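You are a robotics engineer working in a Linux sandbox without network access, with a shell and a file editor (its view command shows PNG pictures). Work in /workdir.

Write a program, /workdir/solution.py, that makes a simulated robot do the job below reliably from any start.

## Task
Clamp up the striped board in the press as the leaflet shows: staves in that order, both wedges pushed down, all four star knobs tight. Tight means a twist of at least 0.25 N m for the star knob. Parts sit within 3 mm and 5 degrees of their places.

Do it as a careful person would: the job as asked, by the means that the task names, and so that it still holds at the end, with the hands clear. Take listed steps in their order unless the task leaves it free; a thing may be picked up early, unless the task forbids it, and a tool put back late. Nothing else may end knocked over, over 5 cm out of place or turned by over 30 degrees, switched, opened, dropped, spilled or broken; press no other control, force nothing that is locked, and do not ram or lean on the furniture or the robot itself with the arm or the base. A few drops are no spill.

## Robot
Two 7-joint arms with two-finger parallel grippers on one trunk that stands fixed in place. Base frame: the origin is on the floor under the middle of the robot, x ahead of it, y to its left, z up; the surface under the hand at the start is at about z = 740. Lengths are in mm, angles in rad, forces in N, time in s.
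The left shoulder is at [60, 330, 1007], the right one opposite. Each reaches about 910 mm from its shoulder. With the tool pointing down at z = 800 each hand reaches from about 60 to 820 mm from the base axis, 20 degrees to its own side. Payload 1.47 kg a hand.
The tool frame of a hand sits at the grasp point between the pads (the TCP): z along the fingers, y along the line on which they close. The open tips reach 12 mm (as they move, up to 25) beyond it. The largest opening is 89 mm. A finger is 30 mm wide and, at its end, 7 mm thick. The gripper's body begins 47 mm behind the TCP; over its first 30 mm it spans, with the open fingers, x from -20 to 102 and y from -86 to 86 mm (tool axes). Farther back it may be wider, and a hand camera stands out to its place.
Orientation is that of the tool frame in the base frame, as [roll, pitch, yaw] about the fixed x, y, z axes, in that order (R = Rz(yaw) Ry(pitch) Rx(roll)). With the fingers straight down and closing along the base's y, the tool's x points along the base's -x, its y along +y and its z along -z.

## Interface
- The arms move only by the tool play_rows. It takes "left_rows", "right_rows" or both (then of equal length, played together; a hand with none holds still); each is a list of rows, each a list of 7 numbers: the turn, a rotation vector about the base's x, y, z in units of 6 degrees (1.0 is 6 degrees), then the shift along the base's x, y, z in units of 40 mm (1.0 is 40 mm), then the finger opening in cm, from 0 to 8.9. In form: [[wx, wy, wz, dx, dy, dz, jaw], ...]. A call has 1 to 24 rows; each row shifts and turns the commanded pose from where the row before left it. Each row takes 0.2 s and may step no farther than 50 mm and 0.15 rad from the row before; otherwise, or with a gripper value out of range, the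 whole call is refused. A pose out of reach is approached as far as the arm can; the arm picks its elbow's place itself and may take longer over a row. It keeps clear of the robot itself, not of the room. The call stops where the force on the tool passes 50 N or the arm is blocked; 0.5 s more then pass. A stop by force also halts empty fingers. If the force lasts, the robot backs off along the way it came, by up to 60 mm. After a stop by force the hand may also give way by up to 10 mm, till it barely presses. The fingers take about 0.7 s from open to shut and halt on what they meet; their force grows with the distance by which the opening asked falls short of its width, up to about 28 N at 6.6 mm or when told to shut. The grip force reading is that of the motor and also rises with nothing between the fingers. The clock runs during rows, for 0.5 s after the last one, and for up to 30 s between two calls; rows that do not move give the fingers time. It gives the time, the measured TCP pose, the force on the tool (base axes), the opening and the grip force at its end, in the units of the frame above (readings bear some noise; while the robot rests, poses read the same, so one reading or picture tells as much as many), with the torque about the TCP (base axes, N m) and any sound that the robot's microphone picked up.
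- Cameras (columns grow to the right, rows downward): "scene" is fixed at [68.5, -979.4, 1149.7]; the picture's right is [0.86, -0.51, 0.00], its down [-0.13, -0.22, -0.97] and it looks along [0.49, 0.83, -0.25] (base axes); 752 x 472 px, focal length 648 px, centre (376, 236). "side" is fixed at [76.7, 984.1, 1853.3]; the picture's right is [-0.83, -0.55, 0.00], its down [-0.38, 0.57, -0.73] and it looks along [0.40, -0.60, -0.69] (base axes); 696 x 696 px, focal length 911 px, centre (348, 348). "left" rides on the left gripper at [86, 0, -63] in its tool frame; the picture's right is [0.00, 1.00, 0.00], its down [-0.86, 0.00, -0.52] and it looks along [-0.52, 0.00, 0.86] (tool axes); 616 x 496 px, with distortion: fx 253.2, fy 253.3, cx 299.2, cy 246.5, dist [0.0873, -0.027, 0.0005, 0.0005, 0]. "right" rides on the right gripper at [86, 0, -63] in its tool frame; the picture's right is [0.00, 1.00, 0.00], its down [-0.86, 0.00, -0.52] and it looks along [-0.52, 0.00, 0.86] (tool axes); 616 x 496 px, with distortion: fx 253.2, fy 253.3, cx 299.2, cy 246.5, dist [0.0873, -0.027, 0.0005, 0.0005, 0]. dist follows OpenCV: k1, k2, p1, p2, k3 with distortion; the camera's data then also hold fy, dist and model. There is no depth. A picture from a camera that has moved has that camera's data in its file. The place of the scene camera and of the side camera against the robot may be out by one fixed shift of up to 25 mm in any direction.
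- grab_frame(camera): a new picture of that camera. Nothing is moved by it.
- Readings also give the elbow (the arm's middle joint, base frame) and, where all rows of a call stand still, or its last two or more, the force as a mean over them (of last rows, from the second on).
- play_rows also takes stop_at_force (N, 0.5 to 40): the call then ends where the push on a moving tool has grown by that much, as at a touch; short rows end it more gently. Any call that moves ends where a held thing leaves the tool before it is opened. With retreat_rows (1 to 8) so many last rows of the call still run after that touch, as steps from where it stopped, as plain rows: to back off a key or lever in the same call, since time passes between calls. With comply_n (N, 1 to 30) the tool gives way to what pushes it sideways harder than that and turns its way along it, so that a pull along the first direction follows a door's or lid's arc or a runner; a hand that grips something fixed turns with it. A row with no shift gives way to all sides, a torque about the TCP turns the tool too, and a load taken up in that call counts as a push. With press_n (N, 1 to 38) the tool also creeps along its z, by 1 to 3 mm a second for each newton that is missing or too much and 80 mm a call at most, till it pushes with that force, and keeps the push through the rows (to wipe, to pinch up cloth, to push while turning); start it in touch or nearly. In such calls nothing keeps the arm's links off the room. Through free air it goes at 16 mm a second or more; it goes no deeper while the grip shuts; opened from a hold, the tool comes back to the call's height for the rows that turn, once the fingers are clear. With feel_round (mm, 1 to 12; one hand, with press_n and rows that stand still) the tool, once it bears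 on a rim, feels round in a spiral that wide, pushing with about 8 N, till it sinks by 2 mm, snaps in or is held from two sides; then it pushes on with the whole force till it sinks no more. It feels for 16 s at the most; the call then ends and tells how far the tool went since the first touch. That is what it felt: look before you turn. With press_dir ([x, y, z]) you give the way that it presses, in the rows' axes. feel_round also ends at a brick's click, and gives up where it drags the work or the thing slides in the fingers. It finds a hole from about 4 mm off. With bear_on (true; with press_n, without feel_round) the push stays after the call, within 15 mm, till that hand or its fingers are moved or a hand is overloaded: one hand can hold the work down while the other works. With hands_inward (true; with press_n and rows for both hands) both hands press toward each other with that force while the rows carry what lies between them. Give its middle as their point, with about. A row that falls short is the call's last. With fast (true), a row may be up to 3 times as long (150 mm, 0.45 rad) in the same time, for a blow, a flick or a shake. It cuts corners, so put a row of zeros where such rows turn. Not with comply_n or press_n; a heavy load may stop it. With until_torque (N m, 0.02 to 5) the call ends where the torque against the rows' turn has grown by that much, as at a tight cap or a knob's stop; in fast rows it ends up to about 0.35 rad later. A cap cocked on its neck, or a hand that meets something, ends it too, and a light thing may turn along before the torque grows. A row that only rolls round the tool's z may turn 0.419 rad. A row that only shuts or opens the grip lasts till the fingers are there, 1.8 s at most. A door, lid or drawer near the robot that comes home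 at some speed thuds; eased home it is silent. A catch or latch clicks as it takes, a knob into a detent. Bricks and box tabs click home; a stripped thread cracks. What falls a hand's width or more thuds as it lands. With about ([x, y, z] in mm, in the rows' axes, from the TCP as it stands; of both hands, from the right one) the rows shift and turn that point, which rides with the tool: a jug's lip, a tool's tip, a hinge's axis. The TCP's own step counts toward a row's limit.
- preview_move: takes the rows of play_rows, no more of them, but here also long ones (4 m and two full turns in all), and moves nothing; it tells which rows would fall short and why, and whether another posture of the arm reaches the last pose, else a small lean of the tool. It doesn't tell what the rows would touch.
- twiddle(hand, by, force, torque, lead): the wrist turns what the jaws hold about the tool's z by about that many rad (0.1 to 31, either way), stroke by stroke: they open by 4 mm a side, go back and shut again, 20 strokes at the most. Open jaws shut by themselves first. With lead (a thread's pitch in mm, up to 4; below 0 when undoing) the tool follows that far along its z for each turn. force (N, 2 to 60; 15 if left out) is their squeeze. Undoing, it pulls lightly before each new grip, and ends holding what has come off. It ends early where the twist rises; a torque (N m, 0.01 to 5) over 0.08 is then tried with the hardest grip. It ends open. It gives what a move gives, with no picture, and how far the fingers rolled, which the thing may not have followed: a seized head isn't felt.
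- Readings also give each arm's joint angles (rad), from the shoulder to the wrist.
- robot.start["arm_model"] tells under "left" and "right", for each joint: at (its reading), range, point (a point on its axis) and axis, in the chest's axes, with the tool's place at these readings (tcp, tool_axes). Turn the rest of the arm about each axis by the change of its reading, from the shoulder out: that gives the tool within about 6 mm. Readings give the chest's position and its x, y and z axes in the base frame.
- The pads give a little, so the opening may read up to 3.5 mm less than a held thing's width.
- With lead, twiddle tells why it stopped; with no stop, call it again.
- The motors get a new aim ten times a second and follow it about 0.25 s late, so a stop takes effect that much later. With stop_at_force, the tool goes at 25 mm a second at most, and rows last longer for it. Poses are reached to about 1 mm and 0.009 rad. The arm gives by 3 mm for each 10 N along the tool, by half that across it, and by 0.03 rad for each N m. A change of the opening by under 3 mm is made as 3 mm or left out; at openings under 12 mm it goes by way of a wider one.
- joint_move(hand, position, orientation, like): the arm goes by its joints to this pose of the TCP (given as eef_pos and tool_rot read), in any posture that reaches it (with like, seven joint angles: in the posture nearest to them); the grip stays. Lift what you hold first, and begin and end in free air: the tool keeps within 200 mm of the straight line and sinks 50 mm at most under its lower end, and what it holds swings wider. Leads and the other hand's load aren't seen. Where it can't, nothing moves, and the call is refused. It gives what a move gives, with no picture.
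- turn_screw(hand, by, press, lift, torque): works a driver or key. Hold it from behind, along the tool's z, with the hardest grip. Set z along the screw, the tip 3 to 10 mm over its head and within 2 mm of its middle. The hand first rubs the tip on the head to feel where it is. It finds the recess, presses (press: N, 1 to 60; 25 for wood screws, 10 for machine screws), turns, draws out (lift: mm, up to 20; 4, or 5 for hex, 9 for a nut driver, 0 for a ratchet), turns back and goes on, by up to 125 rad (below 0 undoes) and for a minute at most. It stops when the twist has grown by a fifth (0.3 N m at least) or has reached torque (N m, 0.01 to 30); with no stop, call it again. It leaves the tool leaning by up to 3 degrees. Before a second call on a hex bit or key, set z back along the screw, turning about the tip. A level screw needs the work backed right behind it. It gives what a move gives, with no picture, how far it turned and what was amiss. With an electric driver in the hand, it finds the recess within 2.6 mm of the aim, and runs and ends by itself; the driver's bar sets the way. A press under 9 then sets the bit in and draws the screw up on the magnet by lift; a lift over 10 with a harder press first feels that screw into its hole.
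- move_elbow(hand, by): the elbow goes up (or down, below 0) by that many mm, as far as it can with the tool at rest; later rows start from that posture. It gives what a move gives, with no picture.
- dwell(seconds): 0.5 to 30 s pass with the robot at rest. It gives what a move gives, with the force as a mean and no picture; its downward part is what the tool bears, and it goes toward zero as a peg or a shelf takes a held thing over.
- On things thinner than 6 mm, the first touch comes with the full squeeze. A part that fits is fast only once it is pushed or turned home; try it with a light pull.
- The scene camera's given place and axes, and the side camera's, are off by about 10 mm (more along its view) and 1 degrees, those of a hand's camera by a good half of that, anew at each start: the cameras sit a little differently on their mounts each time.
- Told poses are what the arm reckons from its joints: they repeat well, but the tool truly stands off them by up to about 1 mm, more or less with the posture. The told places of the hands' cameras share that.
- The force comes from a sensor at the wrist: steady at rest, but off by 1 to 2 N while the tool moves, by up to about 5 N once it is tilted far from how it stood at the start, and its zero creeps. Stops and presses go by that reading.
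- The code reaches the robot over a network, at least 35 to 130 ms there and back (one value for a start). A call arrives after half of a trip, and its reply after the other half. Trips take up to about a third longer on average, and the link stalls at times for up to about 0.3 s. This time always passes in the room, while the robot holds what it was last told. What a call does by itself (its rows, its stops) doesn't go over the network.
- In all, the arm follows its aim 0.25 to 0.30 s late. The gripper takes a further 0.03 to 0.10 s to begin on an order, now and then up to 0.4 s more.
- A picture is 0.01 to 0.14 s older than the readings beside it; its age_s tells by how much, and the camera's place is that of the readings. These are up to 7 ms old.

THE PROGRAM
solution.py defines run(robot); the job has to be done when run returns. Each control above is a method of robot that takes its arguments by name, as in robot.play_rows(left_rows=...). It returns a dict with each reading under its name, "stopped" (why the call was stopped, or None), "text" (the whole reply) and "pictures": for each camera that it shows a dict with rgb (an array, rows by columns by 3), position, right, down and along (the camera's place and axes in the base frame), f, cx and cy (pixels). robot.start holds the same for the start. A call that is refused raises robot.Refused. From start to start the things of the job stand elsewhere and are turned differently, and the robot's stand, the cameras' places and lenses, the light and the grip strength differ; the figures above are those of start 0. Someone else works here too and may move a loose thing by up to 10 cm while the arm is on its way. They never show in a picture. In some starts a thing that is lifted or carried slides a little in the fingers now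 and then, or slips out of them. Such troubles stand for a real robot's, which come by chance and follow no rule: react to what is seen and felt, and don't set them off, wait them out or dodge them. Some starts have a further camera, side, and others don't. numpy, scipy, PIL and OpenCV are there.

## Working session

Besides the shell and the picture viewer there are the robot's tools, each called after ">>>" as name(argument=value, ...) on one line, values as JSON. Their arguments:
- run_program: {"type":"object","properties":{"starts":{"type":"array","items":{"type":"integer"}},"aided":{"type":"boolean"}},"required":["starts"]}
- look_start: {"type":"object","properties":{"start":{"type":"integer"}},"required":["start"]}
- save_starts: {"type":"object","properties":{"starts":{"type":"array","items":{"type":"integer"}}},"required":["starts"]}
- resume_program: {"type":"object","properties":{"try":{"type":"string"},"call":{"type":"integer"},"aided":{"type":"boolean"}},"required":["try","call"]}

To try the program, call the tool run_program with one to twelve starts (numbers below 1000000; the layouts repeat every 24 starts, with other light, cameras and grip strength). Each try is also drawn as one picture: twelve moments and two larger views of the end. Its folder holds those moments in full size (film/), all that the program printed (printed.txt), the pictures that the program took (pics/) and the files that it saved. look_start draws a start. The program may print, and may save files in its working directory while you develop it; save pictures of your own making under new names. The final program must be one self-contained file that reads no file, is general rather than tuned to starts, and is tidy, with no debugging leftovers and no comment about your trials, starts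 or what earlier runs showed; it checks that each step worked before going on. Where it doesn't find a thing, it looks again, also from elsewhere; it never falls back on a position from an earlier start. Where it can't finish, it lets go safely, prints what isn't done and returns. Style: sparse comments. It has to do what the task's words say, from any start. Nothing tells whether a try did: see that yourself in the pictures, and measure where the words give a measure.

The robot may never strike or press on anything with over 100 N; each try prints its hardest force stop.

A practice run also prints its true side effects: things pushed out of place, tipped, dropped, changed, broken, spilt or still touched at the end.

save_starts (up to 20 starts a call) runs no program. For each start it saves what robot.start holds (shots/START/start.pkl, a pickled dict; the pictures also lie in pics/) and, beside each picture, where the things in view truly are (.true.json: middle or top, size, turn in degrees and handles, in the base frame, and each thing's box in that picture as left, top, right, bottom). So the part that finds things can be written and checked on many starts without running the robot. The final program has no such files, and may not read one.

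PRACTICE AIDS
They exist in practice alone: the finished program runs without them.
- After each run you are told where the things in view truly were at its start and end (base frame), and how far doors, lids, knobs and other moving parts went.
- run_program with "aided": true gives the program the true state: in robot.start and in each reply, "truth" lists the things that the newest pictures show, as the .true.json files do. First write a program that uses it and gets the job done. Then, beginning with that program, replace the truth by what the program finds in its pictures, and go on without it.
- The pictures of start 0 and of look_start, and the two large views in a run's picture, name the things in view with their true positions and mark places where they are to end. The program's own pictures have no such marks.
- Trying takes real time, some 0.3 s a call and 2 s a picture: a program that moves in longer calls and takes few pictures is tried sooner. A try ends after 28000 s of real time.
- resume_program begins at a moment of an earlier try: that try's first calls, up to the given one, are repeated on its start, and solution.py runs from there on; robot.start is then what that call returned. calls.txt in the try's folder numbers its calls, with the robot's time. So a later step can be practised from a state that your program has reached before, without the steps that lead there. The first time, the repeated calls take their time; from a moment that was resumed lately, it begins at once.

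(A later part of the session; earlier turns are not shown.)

```bash
cd /workdir; cat src/b_vis.py
```

```text
from a_geo import *
# ---------------------------------------------------------------- pictures

CAMERA = flat(86, 0, -63, pi / 2) @ turned(-rad(31.05), 0, 0)  # in the tool frame
CELL = 2.5
GRID_X, GRID_Y = np.meshgrid(np.arange(200, 1120, CELL), np.arange(-720, 860, CELL), indexing="ij")


class Eye:
    """What is known of one hand camera: how it sits on its mount, and the table's hue in its pictures."""

    def __init__(self):
        self.mount, self.doubt, self.grey = CAMERA, 14, None


class View:
    def __init__(self, picture, eye, tool, gap):
        self.eye, self.tool, self.gap = eye, tool, gap
        self.image = cv2.GaussianBlur(picture["rgb"].astype(np.float32), (0, 0), 0.7)
        self.focal = np.array([picture["f"], picture.get("fy", picture["f"])])
        self.centre = np.array([picture["cx"], picture["cy"]])
        self.lens = np.array(picture.get("dist", np.zeros(5)))
        self.refresh()

    def refresh(self):
        self.pose = self.tool @ self.eye.mount
        self.maps, self.layers = {}, None
        fingers = self.outline(hand_shape(self.gap).corners, inv(self.eye.mount))
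        size = 2 * self.eye.doubt + 1
        self.free = 1 - cv2.dilate(fingers, np.ones((size, size), np.uint8))

    def pixels(self, X):
        """Points in the camera's frame to pixels."""
        z = np.maximum(X[..., 2], 1e-3)
        x, y = X[..., 0] / z, X[..., 1] / z
        r = np.minimum(x * x + y * y, 3.0)
        k1, k2, p1, p2, k3 = self.lens
        gain = 1 + r * (k1 + r * (k2 + r * k3))
        bent = np.stack([x * gain + 2 * p1 * x * y + p2 * (r + 2 * x * x),
                         y * gain + p1 * (r + 2 * y * y) + 2 * p2 * x * y], -1)
        return np.clip(bent * self.focal + self.centre, -5000, 5000)

    def outline(self, bodies, to_camera):
        mask = np.zeros(self.image.shape[:2], np.uint8)
        for corners in bodies:
            X = apply(to_camera, corners)
            if X[:, 2].min() > 5:
                cv2.fillConvexPoly(mask, cv2.convexHull(np.round(self.pixels(X) * 16).astype(np.int32)), 1, shift=4)
        return mask

    def cover(self, things):
        """The pixels that the things take up."""
        return self.outline([apply(thing.pose, thing.kind.corners) for thing in things], inv(self.pose))

    def from_above(self, layer, z):
        """A layer of the picture on the grid, as if all that it shows lay at the height z."""
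        if z not in self.maps:
            X = apply(inv(self.pose), np.stack([GRID_X, GRID_Y, np.full(GRID_X.shape, z)], -1))
            uv = self.pixels(X).astype(np.float32)
            uv[np.hypot(X[..., 0], X[..., 1]) > 1.65 * X[..., 2]] = -99
            self.maps[z] = cv2.convertMaps(uv, None, cv2.CV_16SC2)
        return cv2.remap(layer, *self.maps[z], cv2.INTER_LINEAR)

    def colour(self, name):
        """How well each pixel matches a colour, judged against the grey of the table."""
        if self.layers is None:
            logs = np.log(np.maximum(self.image, 0) + 6)
            tone = np.dstack([logs[..., 0] - logs[..., 1], logs[..., 2] - logs[..., 1], logs.max(2)])
            seen = self.from_above(self.free * np.float32(1), TABLE) > 0.99
            seen &= (GRID_X > 300) & (GRID_X < 850) & (abs(GRID_Y - 80) < 480)
            tones = self.from_above(tone, TABLE)[seen]
            if self.eye.grey is None:
                self.eye.grey = np.median(tones, 0)
            like = tones[abs(tones - self.eye.grey)[:, :2].max(1) < 0.04]
            grey = np.median(like, 0) if len(like) > 300 else self.eye.grey
            self.layers = dict(tone=np.moveaxis(tone - grey.astype(np.float32), 2, 0))
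        if name not in self.layers:
            self.layers[name] = (COLOURS[name](*self.layers["tone"]) * self.free).astype(np.float32)
        return self.layers[name]


COLOURS = {  # from log red/green, log blue/green and log brightness
    "padauk": lambda r, b, v: ramp(r, 0.3, 0.45),
    "walnut": lambda r, b, v: ramp(r, 0.06, 0.14) * ramp(r, 0.45, 0.33) * ramp(b, -0.5, -0.35) * ramp(v, 0.2, 0.08),
    "ash": lambda r, b, v: ramp(v, 0.08, 0.25) * ramp(r, 0.16, 0.1) * ramp(r, -0.15, -0.08) * ramp(b, -0.3, -0.2),
    "bar": lambda r, b, v: ramp(b - r, 0.2, 0.45),
    "wedge": lambda r, b, v: ramp(b + r, -0.25, -0.45) * ramp(r, 0.45, 0.3),
    "knob": lambda r, b, v: ramp(v, -0.05, -0.35) * ramp(abs(r - b), 0.3, 0.18),
    "pine": lambda r, b, v: ramp(r - b, 0.1, 0.25) * ramp(v, 0.03, 0.2) * ramp(r, 0.35, 0.25) * ramp(b, -0.6, -0.45),
    "paper": lambda r, b, v: ramp(v, 0.08, 0.22) * ramp(abs(r - b), 0.2, 0.1),
    "table": lambda r, b, v: ramp(np.hypot(r, b), 0.1, 0.06) * ramp(v, 0.25, 0.15) * ramp(v, -0.6, -0.4),
}


def hidden(solids, eye, X):
    out = np.zeros(len(X), bool)
    for normals, offsets in solids:
        speed = (X - eye) @ normals.T
        with np.errstate(divide="ignore", invalid="ignore"):
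            t = (offsets - 0.3 - normals @ eye) / speed
        out |= np.where(speed < 0, t, 0).max(1).clip(0) < np.where(speed > 0, t, 1).min(1)
    return out


def edge_points(shape, view, to_camera, others):
    """Points along the shape's visible edges: (point, pixel, direction in the picture, weight)."""
    eye = inv(to_camera)[:3, 3]
    a, along = shape.ends[:, 0], shape.ends[:, 1] - shape.ends[:, 0]
    ray = eye - a - along / 2
    distance = norm(ray, axis=1)
    ray /= distance[:, None]
    facing = np.einsum("eij,ej->ei", shape.normals, ray)
    sharp = (shape.normals[:, 0] * shape.normals[:, 1]).sum(1) < 0.7
    shown = np.where(sharp, facing.max(1) > 0.05, facing.prod(1) < 0)
    span = norm(np.cross(along, ray), axis=1) * view.focal[0] / distance / 5
    count = np.where(shown, np.clip(np.round(span), 1, 60), 0).astype(int)
    e = np.repeat(np.arange(len(count)), count)
    t = (np.arange(len(e)) - np.repeat(np.cumsum(count) - count, count) + 0.5) / count[e]
    X = a[e] + along[e] * t[:, None]
    seen = apply(to_camera, X)
    uv = view.pixels(seen)
    size = np.array(view.free.shape[::-1])
    cell = np.clip(uv, 0, size - 1).astype(int)
    ok = (uv > 4).all(1) & (uv < size - 5).all(1) & ((view.free[cell[:, 1], cell[:, 0]] > 0) | (shape is PADS))
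    ok &= (seen[:, 2] > 20) & (np.hypot(seen[:, 0], seen[:, 1]) < 1.65 * seen[:, 2])
    ok[ok] = ~hidden(shape.solids, eye, X[ok])
    for thing in others:
        local = inv(thing.pose) @ view.pose
        ok[ok] = ~hidden(thing.kind.shape.solids, local[:3, 3], apply(local, seen[ok]))
    e, X, uv = e[ok], X[ok], uv[ok]
    tangent = view.pixels(apply(to_camera, X + 0.1 * along[e] / norm(along[e], axis=1)[:, None])) - uv
    tangent /= norm(tangent, axis=1)[:, None] + 1e-9
    return X, uv, tangent, np.minimum(span[e] / count[e], 1) * shape.weights[e]


def nearest_edges(view, uv, tangent, reach):
    """Looks across each edge point for the picture's edge: (direction, offset, strength from 0 to 1)."""
    across = np.c_[-tangent[:, 1], tangent[:, 0]]
    steps = np.arange(-reach - 1.5, reach + 1.6, 0.5)
    profile = 0
    for side in (-1.5, 0, 1.5):
        line = ((uv + side * tangent)[:, None] + steps[:, None] * across[:, None]).astype(np.float32)
        profile = profile + cv2.remap(view.image, line, None, cv2.INTER_CUBIC, borderMode=cv2.BORDER_REPLICATE) / 3
    slope, steps = norm(profile[:, 2:] - profile[:, :-2], axis=2), steps[2:-2]
    before, here, after = slope[:, :-2], slope[:, 1:-1], slope[:, 2:]
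    merit = ((here >= before) & (here > after)) * np.minimum(here, 25) * np.exp(-0.5 * (steps / (0.6 * reach)) ** 2)
    best = np.arange(len(uv)), merit.argmax(1)
    found = merit[best] > 0
    bend = np.minimum(before[best] - 2 * here[best] + after[best], -1e-6)
    offset = steps[best[1]] + found * 0.25 * (before[best] - after[best]) / bend
    return across, offset, found * ramp(here[best], 3, 12)


def fit_edges(shapes, views, to_cameras, sigma, reaches, others=(), seeds=None):
    """Finds the parameters x, about 0 within sigma, for which to_cameras(x) lays each shape on its view's edges.

    Returns x, the share of the visible edges that the pictures bear out, and how much edge is visible.
    """
    sigma = np.array(sigma, float)
    x, axes = np.zeros(len(sigma)), np.eye(len(sigma))[sigma > 0]
    stiffness = 1 / sigma[sigma > 0] ** 2
    for reach in reaches:
        matches = []
        for i, (shape, view, C) in enumerate(zip(shapes, views, seeds or to_cameras(x))):
            X, uv, tangent, weight = edge_points(shape, view, C, others)
            if len(X):
                across, offset, strength = nearest_edges(view, uv, tangent, reach)
                matches.append((i, X, across, uv + across * offset[:, None], weight, strength))
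        if not matches:
            return x, 0.0, 0.0

        def misses(y):
            C = to_cameras(y)
            return np.concatenate([((views[i].pixels(apply(C[i], X)) - goal) * across).sum(1)
                                   for i, X, across, goal, _, _ in matches])

        weight, strength = (np.concatenate([m[k] for m in matches]) for k in (4, 5))
        miss = misses(x)
        slope = np.array([(misses(x + 0.01 * axis) - miss) / 0.01 for axis in axes]).T
        left = np.zeros(len(miss)) if seeds else miss
        for _ in range(6):
            w = weight * strength / (1 + (left / max(0.5, reach / 4)) ** 2) ** 2
            step = -np.linalg.solve((slope.T * w) @ slope + np.diag(stiffness), (slope.T * w) @ miss + stiffness * (axes @ x))
            left = miss + slope @ step
        x, seeds = x + step @ axes, None
    return x, float((weight * ramp(strength, 0, 0.4) * ramp(abs(left), 1.5, 0.7)).sum() / weight.sum()), float(weight.sum())


ON_TABLE = (15, 15, 0, 0, 0, 20)


def refit(kind, pose, views, others=(), sigma=ON_TABLE, reaches=(8, 6, 4, 3, 2), axes=np.eye(3)):
    """Returns the fitted pose, its support from 0 to 1, and how much edge is visible. Sigma is along the axes."""
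    centre = frame(axes, pose[:3, 3])
    rest, cameras = inv(centre) @ pose, [inv(view.pose) @ centre for view in views]
    x, support, amount = fit_edges([kind.shape] * len(views), views, lambda x: [C @ nudge(x) @ rest for C in cameras],
                                   sigma, reaches, others)
    return centre @ nudge(x) @ rest, support, amount


def colour_map(views, name, z, known=()):
    """The colour on the grid as the views agree on it, leaving out what the known things account for."""
    total, weight = 0, 0
    for view in views:
        x, y, height = view.pose[:3, 3] - (0, 0, z)
        near = (height ** 2 / ((GRID_X - x) ** 2 + (GRID_Y - y) ** 2 + height ** 2)) ** 2
        layer = view.colour(name) * (1 - cv2.dilate(view.cover(known), np.ones((3, 3), np.uint8)))
        total = total + near * view.from_above(layer, z)
        weight = weight + near * view.from_above(view.free * np.float32(1), z)
    return (total / np.maximum(weight, 1e-6)).astype(np.float32)


def footprint(kind, pose, grow=0):
    """The grid cells that a thing covers."""
    mask = np.zeros(GRID_X.shape, np.uint8)
    xy = (apply(pose, kind.corners)[:, :2] - (GRID_X[0, 0], GRID_Y[0, 0])) / CELL
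    cv2.fillConvexPoly(mask, cv2.convexHull(np.round(xy[:, ::-1]).astype(np.int32)), 1)
    size = 2 * int(abs(grow) / CELL) + 1
    return (cv2.dilate if grow > 0 else cv2.erode)(mask, cv2.getStructuringElement(cv2.MORPH_ELLIPSE, (size, size))) > 0


def stencil(patches, yaw):
    """A filter from rectangles (x0, x1, y0, y1, weight), turned about the origin; later ones cover earlier ones.

    With a yaw of None, x is the distance from the origin.
    """
    n = int(max(np.hypot(max(map(abs, p[:2])), max(map(abs, p[2:4]))) for p in patches) / CELL) + 1
    gx, gy = np.mgrid[-n:n + 1, -n:n + 1] * CELL
    x, y = (np.hypot(gx, gy), 0 * gx) if yaw is None else apply(flat(0, 0, 0, -yaw), np.dstack([gx, gy, gx])).transpose(2, 0, 1)[:2]
    out = np.zeros(x.shape, np.float32)
    for x0, x1, y0, y1, weight in patches:
        out[(x >= x0) & (x <= x1) & (y >= y0) & (y <= y1)] = weight
    return np.maximum(out, 0) / np.maximum(out, 0).sum() - np.minimum(out, 0) / min(np.minimum(out, 0).sum(), -1) * 0.7


def matches(layer, patches, yaws, count, least, apart):
    """The best places (x, y, yaw) for a stencil on a layer of the grid."""
    best, turn = np.full(layer.shape, -1, np.float32), np.zeros(layer.shape)
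    for yaw in yaws:
        score = cv2.filter2D(layer, -1, stencil(patches, yaw), borderType=cv2.BORDER_CONSTANT)
        turn[score > best] = yaw or 0
        best = np.maximum(best, score)
    places = []
    while len(places) < count and best.max() > least:
        cell = np.unravel_index(best.argmax(), best.shape)
        x, y, yaw = GRID_X[cell], GRID_Y[cell], turn[cell]
        places.append((x, y, yaw))
        dx, dy = GRID_X - x, GRID_Y - y
        best[(abs(dx * np.cos(yaw) + dy * np.sin(yaw)) < apart[0]) & (abs(dy * np.cos(yaw) - dx * np.sin(yaw)) < apart[1])] = -1
    return places


PRESS_STENCIL = [(-220, 44, -149, 149, -1), (0, 30, -135, 135, 1), (-142, 0, -135, -112, 1), (-142, 0, 112, 135, 1),
                 (-204, -164, -62, -22, 1), (-204, -164, 22, 62, 1)]


def find_press(views, near=None):
    layer = colour_map(views, "pine", TABLE + 33)
    yaws = rad(np.arange(-40, 41, 5))
    if near is not None:
        layer, yaws = layer * footprint(PRESS, near, 45), [heading(near[:3, 0])]
    fits = [refit(PRESS, flat(x, y, TABLE, yaw), views, sigma=(15, 15, 6, 1, 1, 5), reaches=(10, 8, 6, 4, 3, 2))
            for x, y, yaw in matches(layer, PRESS_STENCIL, yaws, 3 if near is None else 1, 0.1, (20, 20))]
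    pose, support, _ = max(fits, key=lambda fit: fit[1], default=(None, 0, 0))
    return pose if support > 0.4 else None


def calibrate(views, seen):
    """Fits the press and both camera mounts together. Seen holds the press's pose as each view shows it."""
    eyes = list(dict.fromkeys(view.eye for view in views))
    press = flat(*np.mean(seen, 0)[:2, 3], TABLE, heading(np.mean(seen, 0)[:3, 0]))
    seeds = [inv(view.pose) @ pose for view, pose in zip(views, seen)]

    def to_cameras(x):
        from_tool = {eye: inv(eye.mount @ nudge(x[6 + 6 * i:])) for i, eye in enumerate(eyes)}
        return ([from_tool[view.eye] @ inv(view.tool) @ press @ nudge(x) for view in views]
                + [from_tool[view.eye] for view in views])

    sigma = (30, 30, 0, 0, 0, 10) + (6, 6, 6, 1, 1, 1) * len(eyes)
    for shapes in ([PRESS.shape], [PRESS.shape, PADS]):
        shapes = [shape for shape in shapes for _ in views]
        x, support, _ = fit_edges(shapes, views * 2, to_cameras, sigma, (4, 5, 4, 3, 2), seeds=seeds)
        press, seeds = press @ nudge(x), None
        for i, eye in enumerate(eyes):
            eye.mount, eye.doubt = eye.mount @ nudge(x[6 + 6 * i:]), 3
    return press, support


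def find_table(views, press):
    """The grid cells of the table top."""
    grey = (colour_map(views, "table", TABLE) > 0.5) | footprint(PRESS, press, 10)
    grey = cv2.morphologyEx(grey.astype(np.uint8), cv2.MORPH_OPEN, np.ones((5, 5), np.uint8))
    labels = cv2.connectedComponents(grey)[1]
    top = labels == np.median(labels[footprint(PRESS, press)])
    mask = np.zeros_like(grey)
    return (cv2.fillConvexPoly(mask, cv2.convexHull(cv2.findNonZero(top.astype(np.uint8))), 1) > 0) & (GRID_X > 245)


def find_leaflet(views, press):
    layer = colour_map(views, "paper", TABLE) * (GRID_X > press[0, 3] + 40)
    places = matches(layer, [(-20, 40, -240, 240, -1), (0, 40, -210, 210, 1)], rad(np.arange(-30, 31, 2)), 4, 0.1, (15, 30))
    fits = [refit(LEAFLET, flat(x, y, TABLE, yaw), views, sigma=(15, 30, 0, 0, 0, 5), reaches=(14, 10, 8, 6, 4, 3, 2))
            for x, y, yaw in places]
    pose, support, _ = max(fits, key=lambda fit: fit[1], default=(None, 0, 0))
    return pose if support > 0.4 else None


def colour_match(kind, pose, views, others):
    """How much of the thing's outline has its colour, less how much of that colour lies just outside."""
    inside, outside = [np.zeros(0)], [np.zeros(0)]
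    for view in views:
        to_camera = inv(view.pose)
        body = view.outline([kind.corners], to_camera @ pose)
        if body.any():
            rim = cv2.dilate(body, np.ones((9, 9), np.uint8)) > cv2.dilate(body, np.ones((3, 3), np.uint8))
            clear = view.free > 0
            clear &= view.cover([thing for thing in others if thing.kind is kind]) == 0
            colour = view.colour("pine" if kind is HOLDER else kind.name)
            inside.append(colour[(body > 0) & clear])
            outside.append(colour[rim & clear])
    inside, outside = np.concatenate(inside), np.concatenate(outside)
    return inside.sum() / max(len(inside), 20) - outside.sum() / max(len(outside), 20)


def judge(kind, guesses, views, others, **options):
    """Fits each guess and returns the best: (merit from 0 to 1, pose)."""
    best = (0.0, guesses[0])
    for guess in guesses:
        pose, support, amount = refit(kind, guess, views, others, **options)
        if amount > 6 and support > 0.3:
            merit = 0.6 * support + 0.4 * colour_match(kind, pose, views, others)
            best = max(best, (merit, pose), key=lambda pair: pair[0])
    return best


def showing(views, point, count=3):
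    """The views that show a point best."""
    def worth(view):
        X = apply(inv(view.pose), point)
        u, v = view.pixels(X).astype(int)
        height, width = view.free.shape
        return X[2] / (X @ X) if X[2] > 0 and 10 < u < width - 10 and 10 < v < height - 10 and view.free[v, u] else 0

    return [view for view in sorted(views, key=worth, reverse=True)[:count] if worth(view)]


def likely_places(kind, views, area, others, z, count):
    """Places (x, y, yaw) where the kind's colour makes its shape, if its top is at the height z."""
    length, width, _ = 2 * kind.half
    name, known = "pine" if kind is HOLDER else kind.name, [thing for thing in others if thing.kind is kind]
    if kind is KNOB:
        rings = [(21, 28, 0, 0, -1), (7.5, 15, 0, 0, 1), (0, 5.5, 0, 0, -10)]
        return [place for view in views
                for place in matches(colour_map([view], name, z, known) * area, rings, [None], count + 2, 0.35, (20, 20))]
    patches = [(-length / 2 - 10, length / 2 + 10, -width / 2 - 10, width / 2 + 10, -1),
               (-length / 2, length / 2, -width / 2, width / 2, 1)]
    yaws = rad(np.arange(0, 180, 4)) if length > 100 else [0]
    return matches(colour_map(views, name, z, known) * area, patches, yaws, count + 3, 0.12, (length * 0.75, width * 0.75))


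def find_parts(kind, views, area, others, count):
    """Up to count upright things of a kind on an area of the table or, knobs, on their holder; the surest first."""
    floors = [(0, area)] + [(20, footprint(HOLDER, thing.pose)) for thing in others if thing.kind is HOLDER and kind is KNOB]
    found = []
    for rise, floor in floors:
        top, tried = TABLE + rise + (36 if kind is WEDGE else 21), []
        for x, y, yaw in likely_places(kind, views, floor, others, top, count):
            if kind is not KNOB or all(np.hypot(x - a, y - b) > 6 for a, b in tried):
                tried.append((x, y))
                yaws = rad(np.arange(0, 360, 30)) if kind is WEDGE else rad(np.arange(0, 60, 20)) if kind is KNOB else [yaw]
                guesses = [flat(x, y, rise, a) @ kind.rests[0] for a in yaws]
                found.append(judge(kind, guesses, showing(views, (x, y, top)), others))
    things = []
    for merit, pose in sorted(found, key=lambda pair: -pair[0]):
        seen = showing(views, pose[:3, 3])
        if len(things) < count and merit > 0.45 and colour_match(kind, pose, seen, others + things) > 0.1:
            if all((abs(apply(inv(thing.pose), pose[:3, 3]))[:2] > 1.6 * kind.half[:2]).any() for thing in things):
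                things.append(Thing(kind, pose))
                note('found', kind.name, merit, pose, colour_match(kind, pose, seen, others + things[:-1]))
    return things
```

```bash
cd /workdir; cat src/c_arm.py; cat dev/main_dev.py
```

```text
from b_vis import *
# ---------------------------------------------------------------- arms

DOWN = np.diag([1.0, -1, -1, 1])


class Trouble(Exception):
    """A step did not go as it should."""


def tool_pose(x, y, z, yaw=0.0, tilt=0.0):
    """Fingers down, camera towards yaw; a tilt points the fingers that way too and raises the camera."""
    return flat(x, y, z, yaw) @ turned(0, -tilt, 0) @ DOWN


def yaw_and_swing(T):
    """Splits tool poses into a yaw and a turn about a level axis that leans the tool."""
    z = T[..., :3, 2]
    lean = np.arccos(np.clip(-z[..., 2], -1, 1)) / np.maximum(np.hypot(z[..., 0], z[..., 1]), 1e-9)
    yaw = np.arctan2(T[..., 1, 0] + T[..., 0, 1], T[..., 0, 0] - T[..., 1, 1])
    return yaw, np.stack([z[..., 1] * lean, -z[..., 0] * lean], -1)


class Arm:
    STRETCH, TWIST = 640, rad(138)  # limits: wrist from the shoulder, yaw from the arm's bearing

    def __init__(self, robot, side, readings):
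        self.robot, self.side, self.readings, self.eye = robot, side, readings, Eye()
        self.sign = 1 if side == "left" else -1
        self.shoulder = np.array(robot.start["chest position"]) + robot.start["arm_model"][side]["point"][0]
        self.opening = 89.0
        self.sync()

    def read(self, name):
        return np.array(self.readings[f"{self.side}_{name}"], float)

    @property
    def pose(self):
        return frame(Rotation.from_euler("xyz", self.read("tool_rot")).as_matrix(), self.read("eef_pos"))

    @property
    def target(self):
        return self.pose_at(self.aim)

    @property
    def gap(self):
        return float(self.read("finger_gap"))

    def bearing(self, T):
        return heading(T[..., :3, 3] - self.shoulder)

    def twist(self, T):
        return wrap(yaw_and_swing(T)[0] - self.bearing(T))

    def stretch(self, T):
        offset, z = T[..., :3, 3] - self.shoulder, T[..., :3, 2]
        along = (offset * z).sum(-1)
        return np.hypot(along - 246.8, norm(offset - along[..., None] * z, axis=-1) - 76)

    def reaches(self, T):
        near = norm((T[..., :3, 3] - 246.8 * T[..., :3, 2] - self.shoulder)[..., :2], axis=-1) < 235
        return (self.stretch(T) < self.STRETCH) & (abs(self.twist(T)) < self.TWIST) & ~near & (T[..., 2, 2] < -0.45)

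    def within_reach(self, T):
        """The pose, drawn in towards the shoulder as far as it has to be."""
        T = T.copy()
        while self.stretch(T) > self.STRETCH + 2 and norm(T[:2, 3] - self.shoulder[:2]) > 300:
            T[:2, 3] -= 0.004 * (T[:2, 3] - self.shoulder[:2])
        return T

    def coordinates(self, T, twist=0.0):
        """Position, yaw and swing; the yaw is unwound to suit the wrist joint."""
        yaw, swing = yaw_and_swing(T)
        middle = self.bearing(T) + twist
        return np.r_[T[:3, 3], middle + wrap(yaw - middle), swing]

    @staticmethod
    def pose_at(q):
        return frame(rotv((q[4], q[5], 0)), q[:3]) @ flat(0, 0, 0, q[3]) @ DOWN

    def sync(self):
        self.aim = self.coordinates(self.pose, self.sign * self.read("joint angles")[6])

    def steps(self, start, poses, stride=40, turn=0.13):
        """Coordinates from start on through the poses."""
        path = [start]
        for T in poses:
            a, b = path[-1], self.coordinates(T)
            n = int(np.ceil(max(norm((b - a)[:3]) / stride, norm((b - a)[3:]) / turn, 1e-3)))
            path += [a + (b - a) * k / n for k in range(1, n + 1)]
        return path

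    def go(self, *poses, opening=None, stride=40, turn=0.13, pause=0, **options):
        """Moves through the poses. Returns why it was stopped, or None."""
        self.opening = self.opening if opening is None else float(np.clip(opening, 0, 89))
        path = self.steps(self.aim, poses, stride, turn)
        path += [path[-1]] * pause
        turns = [self.pose_at(q)[:3, :3] for q in path]
        rows = [[*logv(R1 @ R0.T) / rad(6), *(q1 - q0)[:3] / 40, self.opening / 10]
                for q0, q1, R0, R1 in zip(path, path[1:], turns, turns[1:])]
        for i in range(0, len(rows), 24):
            self.readings.update(self.robot.play_rows(**{f"{self.side}_rows": rows[i:i + 24]}, **options))
            if self.readings["stopped"]:
                break
        self.aim = path[-1]
        shift, turn = difference(self.pose, self.target)
        if self.readings["stopped"] or shift > 5 or turn > 0.04:
            self.sync()
        return self.readings["stopped"]

    def settle(self, T):
        """Goes to a pose and corrects the aim for where the arm really stands."""
        for gain in (0.8, 0.6, 0.5, 0):
            if self.go(T, stride=12):
                raise Trouble("the hand was stopped on its way")
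            miss = self.coordinates(self.pose) - self.aim
            if norm(miss[:2]) < 0.55 and abs(miss[2]) < 0.9 and abs(miss[3]) < 0.005:
                break
            self.aim = self.aim + gain * miss
        note("settle", miss[:3], miss[3:] * 100)

    def rise(self, height):
        return self.go(self.within_reach(raised(self.target, height)), stride=18)

    def touch(self, shift, force, stride=1.0):
        """Moves by a shift until something stops the hand. Returns whether it did."""
        return bool(self.go(frame(p=shift) @ self.target, stride=stride, stop_at_force=force))

    def lift_elbow(self):
        """The elbow drifts sideways as the arm works, and would run a shoulder joint to its end."""
        wrist = (self.pose[:3, 3] - 246.8 * self.pose[:3, 2] - self.shoulder)[:2]
        elbow = (self.read("elbow") - self.shoulder)[:2]
        if abs(wrist[0] * elbow[1] - wrist[1] * elbow[0]) > 65 * norm(wrist):
            self.readings.update(self.robot.move_elbow(hand=self.side, by=300))
            self.sync()

    def grip(self, opening):
        self.go(opening=opening, pause=1)

    def look(self):
        self.go(pause=1)
        return View(self.robot.grab_frame(camera=self.side)["pictures"][self.side], self.eye, self.pose, self.gap)
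import sys; sys.path[:0]=['/workdir/src','/workdir/dev']
from harness import *
import e_job as M
RESUME=None; LAST=99; SKIP=()
def run(robot):
    job=M.Job(start(robot,M)); k0=restore(job,RESUME) if RESUME else 0
    for k,(name,step) in enumerate(job.steps()):
        if k<k0 or k>LAST or any(s in name for s in SKIP): continue
        if k: save(job,k)
        H.limit=H.n+(330 if 'knob' in name or 'down' in name else 200)
        for attempt in range(5):
            note('STEP',k,name)
            try: step(); break
            except (M.Trouble,robot.Refused) as e:
                note('TROUBLE',str(e)); print(k,str(e)[:60])
            except Exception: note('EXC',traceback.format_exc()); print('failed in',k,name); return
        else: return
    note('DONE'); print('done')
```

```bash
cd /workdir; cat src/d_plan.py; cat dev/harness.py dev/load.py dev/ed.py lg.sh sm.sh
```

```text
from c_arm import *
# ---------------------------------------------------------------- planning

def clearance(poses, shape, things):
    """For each pose of the shape, its least distance from the things and the table, up to 20 mm."""
    boxes = np.asarray(poses)[:, None] @ shape.box_poses
    turns, centres, halves = boxes[..., :3, :3], boxes[..., :3, 3], shape.box_halves
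    least = np.minimum((centres[..., 2] - (abs(turns[..., 2, :]) * halves).sum(-1)).min(1) - TABLE, 20)
    for thing in things:
        for box, half in zip(thing.pose @ thing.kind.shape.box_poses, thing.kind.shape.box_halves):
            offset = (centres - box[:3, 3]) @ box[:3, :3]
            extent = (abs(box[:3, :3].T @ turns) @ halves[..., None])[..., 0]
            n, m = np.nonzero((abs(offset) - half - extent).max(-1) < 20)
            if len(n):
                own = np.swapaxes(box[:3, :3].T @ turns[n, m], 1, 2)
                crossed = np.cross(own[:, :, None], np.eye(3)).reshape(-1, 9, 3)
                crossed /= norm(crossed, axis=2, keepdims=True) + 1e-6
                axes = np.concatenate([np.broadcast_to(np.eye(3), own.shape), own, crossed], 1)
                gaps = (abs(axes @ offset[n, m][..., None]) - abs(axes @ np.swapaxes(own, 1, 2)) @ halves[m][..., None])[..., 0]
                np.minimum.at(least, n, (gaps - abs(axes) @ half).max(1))
    return least


TILTS = rad(np.array([0, 4, 8, 12, 16, 20, 25, 30, 35, 40, 45, 50, 55]))
PAD_X, PAD_BACK = (a.ravel() for a in np.meshgrid(np.linspace(-15, 15, 16), np.linspace(0, 40, 21)))


def grasp(kind, up, closing, tilt, depth, offset=0.0):
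    """A tool pose in the thing's frame, with the pads' lowest corner at a depth under the thing's top."""
    ahead = np.cross(up, closing)
    z = np.sin(tilt) * ahead - np.cos(tilt) * up
    pad_z = finger_reach(grip_width(kind, closing)) - PAD_BACK
    low, forward = pad_z * np.cos(tilt) - PAD_X * np.sin(tilt), pad_z * np.sin(tilt) + PAD_X * np.cos(tilt)
    under = low - low.max() + depth
    middle = forward[(under >= 0) & (under <= 12)].mean()
    origin = up * (abs(up) @ kind.half - depth + low.max()) + ahead * (offset - middle)
    return frame(np.array([np.cross(closing, z), closing, z]).T, origin)


def grip_width(kind, closing):
    return 38.0 if kind is KNOB else 2 * abs(closing) @ kind.half


def grasps(kind, pose, square=True):
    """Grasps of a thing as it lies: (tool poses in its frame, widths, costs). Unless square, a wedge is taken any way."""
    axis = np.argmax(abs(pose[2, :3]))
    up = np.eye(3)[axis] * np.sign(pose[2, axis])
    if kind is KNOB or (kind is WEDGE and not square):
        closings = circle(0, 0, 0, 1, 36)
    else:
        closings = [sign * np.eye(3)[1 if axis != 1 else 2] for sign in (-1, 1)]
    long = kind.half[0] > 50
    depths = {8: 2, 13: 0.6, 18: 0} if long else {18: 0} if kind is KNOB else {22: 0}
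    poses, widths, costs = [], [], []
    for closing in closings:
        for tilt in TILTS:
            for depth, depth_cost in depths.items():
                for offset in (-70, -50, -25, 0, 8, 16, 24, 40, 60) if long else (0,):
                    G = grasp(kind, up, closing, tilt, depth + 4 * np.sin(tilt) * long * (depth < 18), offset)
                    cost = 7 * tilt + depth_cost + 0.05 * abs(offset)
                    if long:
                        end = apply(inv(G @ CAMERA), np.cross(up, closing) * kind.half[0] + up * 11)
                        cost += 5 * ramp(-end[1] / max(end[2], 1), 0.72, 0.9)
                    if kind is WEDGE:
                        cost += 3 * abs(closing[0] * closing[1])
                    poses.append(G), widths.append(grip_width(kind, closing)), costs.append(cost)
    return np.array(poses), np.array(widths), np.array(costs)


def strain(arm, tools):
    """The cost of working at these tool poses, for being near the arm's limits."""
    cost = 0.12 * np.maximum(arm.stretch(tools) - 615, 0) + 3 * np.maximum(abs(arm.twist(tools)) - 2, 0)
    return np.where(arm.reaches(tools), cost, np.inf)


def crowding(tools, opening, things):
    room = clearance(tools, hand_shape(opening), things)
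    return np.where(room > 1.2, 2 * np.maximum(3.5 - room, 0), np.inf)


class Picks:
    """The ways in which an arm can take hold of a thing, each with the opening to come down with."""

    def __init__(self, arm, thing, others, square=True):
        self.arm, self.thing, self.others = arm, thing, others
        poses, widths, costs = grasps(thing.kind, thing.pose, square)
        costs = costs + strain(arm, thing.pose @ poses)
        ok = np.isfinite(costs)
        poses, widths, costs = poses[ok], widths[ok], costs[ok]
        extra, openings = np.full(len(costs), np.inf), np.zeros(len(costs))
        for width in set(np.ceil(widths / 2) * 2):
            for play, play_cost in ((20, 0), (12, 0.7), (7, 2.5)):
                i = np.flatnonzero((np.ceil(widths / 2) * 2 == width) & (extra > play_cost))
                if len(i):
                    cost = crowding(thing.pose @ poses[i], width + play, others) + play_cost
                    better = cost < extra[i]
                    extra[i[better]], openings[i[better]] = cost[better], width + play
        ok = np.isfinite(extra)
        self.poses, self.widths, self.openings, self.costs = poses[ok], widths[ok], openings[ok], (costs + extra)[ok]

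    def plan(self, goals):
        """The cheapest pick that also sets the thing on one of the goals, which are (pose, cost), or None."""
        best = best_put(self.arm, self.thing.kind, self.poses, self.widths, self.costs, goals, self.others)
        if best:
            cost, i, goal = best
            return Plan(self.arm, self.thing, cost, self.poses[i], self.widths[i], self.openings[i], goals)


def best_put(arm, kind, holds, widths, costs, goals, others):
    """Of the holds (tool poses in the thing's frame) and the goals, the best pair: (cost, hold's index, thing's pose)."""
    if not len(holds):
        return None
    poses = np.array([pose @ twin for pose, _ in goals for twin in kind.twins])
    tools = poses[:, None] @ holds
    total = np.repeat([cost for _, cost in goals], len(kind.twins))[:, None] + costs + strain(arm, tools)
    if kind is KNOB:
        total -= 0.3 * arm.twist(tools)
    order = np.argsort(total, axis=None)[:min(np.isfinite(total).sum(), 2400)]
    best = None
    for start in range(0, len(order), 150):
        g, i = np.unravel_index(order[start:start + 150], total.shape)
        if best and best[0] <= total[g[0], i[0]]:
            break
        cost = total[g, i] + crowding(tools[g, i], widths[i].max() + 3, others)
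        k = cost.argmin()
        if cost[k] < (best[0] if best else np.inf):
            best = cost[k], i[k], poses[g[k]]
    return best


class Plan:
    def __init__(self, arm, thing, cost, hold, width, opening, goals):
        self.arm, self.thing, self.cost, self.hold, self.width, self.opening, self.goals = arm, thing, cost, hold, width, opening, goals
        self.final = True

    @property
    def tool(self):
        return self.thing.pose @ self.hold


def spacing(a, b):
    """Roughly how far the long axes of two things are apart."""
    p, q = (apply(thing.pose, np.linspace(-1, 1, 9)[:, None] * (thing.kind.half[0], 0, 0)) for thing in (a, b))
    return norm(p[:, None] - q, axis=2).min()


def shove_starts(thing, push, opening):
    """Tool poses, with their costs, from which the fingers move a stick along the x axis of push."""
    up, backs, starts = np.eye(3)[2], np.arange(6, 180, 2), []
    for closing in circle(0, 0, 0, 1, 4)[1::2] if opening else circle(0, 0, 0, 1, 4):
        for tilt, depth in product(TILTS[::2], (17, 11)):
            G = grasp(thing.kind, up, closing, tilt, depth + 3 * (opening > 0) * (depth < 17))
            tools = np.array([push @ flat(-back, 0, 0) @ G for back in backs])
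            starts.append((tools[np.argmax(clearance(tools, hand_shape(opening), [thing]) > 4)], 3 * tilt + 1.5 * (depth < 17)))
    return starts


def prospect(arms, thing, others):
    """The cost of picking a stick up where it lies, or else a measure of how near it can be drawn."""
    costs = np.concatenate([Picks(arm, thing, others).costs for arm in arms])
    if len(costs):
        return costs.min()
    towards = min(((arm.shoulder - thing.at) * (1, 1, 0) for arm in arms), key=norm)
    poses = [frame(p=towards / norm(towards) * d + (0, 0, 4)) @ thing.pose for d in range(10, 130, 10)]
    return 10 + (norm(towards) - 8 * np.cumprod(clearance(poses, thing.kind.shape, others) > 2).sum()) / 25


def shoves(arms, thing, others):
    """Ways to push or hook a stick along the table: (cost, arm, thing, opening, tool pose, shift, where it ends)."""
    level, half, ways = flat(*thing.at, heading(thing.pose[:3, 0])), thing.kind.half[0], []
    room = min(clearance([raised(thing.pose, 4)], thing.kind.shape, others)[0] - 0.5, 3)
    sideways = [(side * pi / 2, offset, 0 if offset else 60) for side in (-1, 1) for offset in (0, -80, 80)]
    for turn, offset, opening in [(0, 0, 0), (pi, 0, 0)] + sideways if half > 50 else ():
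        push = level @ flat(offset, 0, 0, turn)
        ahead, starts = push[:3, 0], shove_starts(thing, push, opening)
        for distance in (30, 50, 70, 90, 120) + (150,) * (opening > 0):
            if offset:
                pivot = apply(level, (-np.sign(offset) * half / 2, 0, 0))
                pose = swung(thing.pose, pivot, np.sign(offset * turn) * np.arctan(distance / (abs(offset) + half / 2)))
            else:
                pose = frame(p=distance * ahead) @ thing.pose
            if clearance([raised(pose, 4)], thing.kind.shape, others)[0] < room or pose[0, 3] < 340:
                break
            shift, options = (distance + 4) * ahead, [(np.inf, None, None)]
            for arm in arms:
                for start, cost in starts:
                    path = np.array([frame(p=shift * t) @ start for t in np.linspace(0, 1, 5)])
                    cost += strain(arm, path).max()
                    if np.isfinite(cost):
                        options.append((cost + crowding(path, opening, others).max(), arm, start))
            cost, arm, start = min(options, key=lambda option: option[0])
            if np.isfinite(cost):
                cost += prospect(arms, Thing(thing.kind, pose), others) + distance / 50 + abs(offset) / 60
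                ways.append((cost, arm, thing, opening, start, shift, pose))
    return ways
import sys,os,glob,pickle,builtins,time,json,traceback,cv2,numpy as np
from scipy.spatial.transform import Rotation
np.set_printoptions(precision=1,suppress=True,linewidth=220)
class H: limit=1e9; J=False; f=None; t=0; n=0; truth={}; nview=0; M=None
def fmt(a):
    if isinstance(a,np.ndarray) and a.shape==(4,4):
        if a[2,2]<-0.3 and a[2,3]>700:
            y,s=H.M.yaw_and_swing(a); return '<%.1f %.1f %.1f y%.1f t%.1f>'%(*a[:3,3],np.degrees(y),np.degrees(np.linalg.norm(s)))
        return '<%.1f %.1f %.1f | %.1f %.1f %.1f>'%(*a[:3,3],*Rotation.from_matrix(a[:3,:3]).as_euler('xyz',degrees=True))
    if isinstance(a,(float,np.floating)): return '%.2f'%a
    return str(a)
def note(tag,*a):
    if H.f is None: return
    if tag=='view':
        v,job=a; im=cv2.resize(v.image.clip(0,255).astype(np.uint8)[...,::-1],None,fx=1.5,fy=1.5,interpolation=cv2.INTER_CUBIC)
        for t in job.things:
            X,uv,_,_=H.M.edge_points(t.kind.shape,v,np.linalg.inv(v.pose)@t.pose,[o for o in job.things if o is not t])
            for p in uv: cv2.circle(im,(int(((p[0]+.5)*1.5-.5)*16),int(((p[1]+.5)*1.5-.5)*16)),12,(255,0,255),-1,cv2.LINE_AA,4)
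        cv2.imwrite('v%04d.jpg'%H.n,im); a=('v%04d.jpg'%H.n,)
    print('%4d %6.1f'%(H.n,H.t),tag,*map(fmt,a),file=H.f,flush=True)
builtins.note=note
class Proxy:
    def __init__(s,r): s.r=r; s.start=r.start; s.Refused=r.Refused
    def __getattr__(s,name):
        def call(**kw):
            if H.n>H.limit: raise RuntimeError('step too long')
            r=getattr(s.r,name)(**kw); H.n+=1; H.t=r.get('time_s',H.t)
            for t in r.get('truth') or []: pass
            if name=='grab_frame':
                H.truth=r.get('truth') or []; print('%4d %6.1f   . grab'%(H.n,H.t),kw['camera'],file=H.f,flush=True)
                p=r['pictures'][kw['camera']]; pickle.dump(({k:v for k,v in p.items() if k!='rgb'},H.last,H.truth),open('g%04d.pkl'%H.n,'wb')); cv2.imwrite('g%04d.png'%H.n,p['rgb'][...,::-1])
            else:
                H.last={k:v for k,v in r.items() if k not in('pictures','text','truth')}
                h='left' if 'left_rows' in kw or kw.get('hand')=='left' else 'right'; T=np.eye(4); T[:3,:3]=Rotation.from_euler('xyz',r[h+'_tool_rot']).as_matrix(); T[:3,3]=r[h+'_eef_pos']
                extra=[l for l in r['text'].split('\n') if any(w in l for w in('sound','heard','short','microphone'))]
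                print('%4d %6.1f   .'%(H.n,H.t),h[0],len(kw.get(h+'_rows',[])),fmt(T),'F',np.array(r[h+'_contact_force']),'T %.2f %.2f %.2f'%tuple(r[h+'_wrist_torque']),'g',r[h+'_finger_gap'],'J'+','.join('%.1f'%q for q in r[h+'_joint angles']) if H.J else '',{k:v for k,v in kw.items() if 'rows' not in k} or '',r['stopped'] or '',*extra,file=H.f,flush=True)
            return r
        return call
def save(job,k):
    names={t.kind:t.kind.name for t in job.things}
    pickle.dump(dict(things=[(t.kind.name,t.pose,t.loose) for t in job.things],table=job.table,packed=job.packed,knobs={s:job.things.index(t) for s,t in job.knobs.items()},eyes=[vars(a.eye) for a in job.arms],aims=[(a.aim,a.opening) for a in job.arms],active=job.active and job.active.side,n=H.n,k=k),open('state%02d.pkl'%k,'wb'))
def restore(job,path):
    M=H.M; s=pickle.load(open(path,'rb')); K={k.name:k for k in [*M.STOCK,M.HOLDER,M.PRESS,M.LEAFLET]}
    for n,p,l in s['things']: job.things.append(M.Thing(K[n],p)); job.things[-1].loose=l
    job.press=job.things[0]; job.table=s['table']; job.packed=s['packed']; job.knobs={k:job.things[i] for k,i in s.get('knobs',{}).items()}; H.n=s['n']
    for a,e,(aim,o) in zip(job.arms,s['eyes'],s['aims']): vars(a.eye).update(e); a.aim=aim; a.opening=o
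    job.active={'left':job.left,'right':job.right}.get(s['active']); return s['k']
def start(robot,M):
    H.M=M; H.f=open('log.txt','w'); return Proxy(robot)
from off import *
from harness import *
import e_job as M
from e_job import *
H.M=M
class Fake:
    start=pickle.load(open('/workdir/shots/0/start.pkl','rb'))
def rundir(run): return sorted(glob.glob(f'/workdir/runs/{run}*'))[0] if '/' not in run else run
def world(run,k):
    job=M.Job(Fake); restore(job,f'{rundir(run)}/state{k:02d}.pkl'); return job
def view(run,n,job):
    d=rundir(run); p,r,truth=pickle.load(open(f'{d}/g{n:04d}.pkl','rb')); p['rgb']=cv2.imread(f'{d}/g{n:04d}.png')[...,::-1].copy()
    h=min(('left','right'),key=lambda h:norm(np.array(p['position'])-r[h+'_eef_pos']))
    v=View(p,getattr(job,h).eye,frame(Rotation.from_euler('xyz',r[h+'_tool_rot']).as_matrix(),r[h+'_eef_pos']),r[h+'_finger_gap']); v.truth=truth; v.hand=h; v.rgb=p['rgb']; return v
def shots(run): return sorted(int(f[-8:-4]) for f in glob.glob(rundir(run)+'/g*.pkl'))
def sub(path,old,new,count=1):
    s=open(path).read(); assert old in s,(path,old); open(path,'w').write(s.replace(old,new) if count==0 else s.replace(old,new,count))
def between(path,a,b,new):
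    s=open(path).read(); i=s.index(a); j=s.index(b,i) if b else len(s); open(path,'w').write(s[:i]+new+s[j:])
G,V,A,P,J=['/workdir/src/'+n+'.py' for n in('a_geo','b_vis','c_arm','d_plan','e_job')]
#!/bin/bash
# usage: lg.sh run from to
awk -v a=$2 -v b=$3 '$1+0>=a && $1+0<=b' /workdir/runs/$1/log.txt | grep -v -e ' grab ' -e ' view ' | sed -e "s/stopped in row \([0-9]*\) ([a-z]* hand): the/STOP\1/" -e "s/force on the tool changed by as much as was asked/force/" -e "s/; the commanded pose is now the measured one//" -e "s/stop_at_force/saf/" -e 's/  */ /g' | cut -c1-190
#!/bin/bash
# usage: sm.sh runprefix : events of each run
for d in /workdir/runs/$1*; do echo "== $(basename $d) $(tail -1 $d/log.txt | cut -c1-40)"; grep -e TROUBLE -e ' EXC' -e Error -e ' dropped' -e ' shove' $d/log.txt | cut -c1-${2:-130} | head -${3:-12}; done
```

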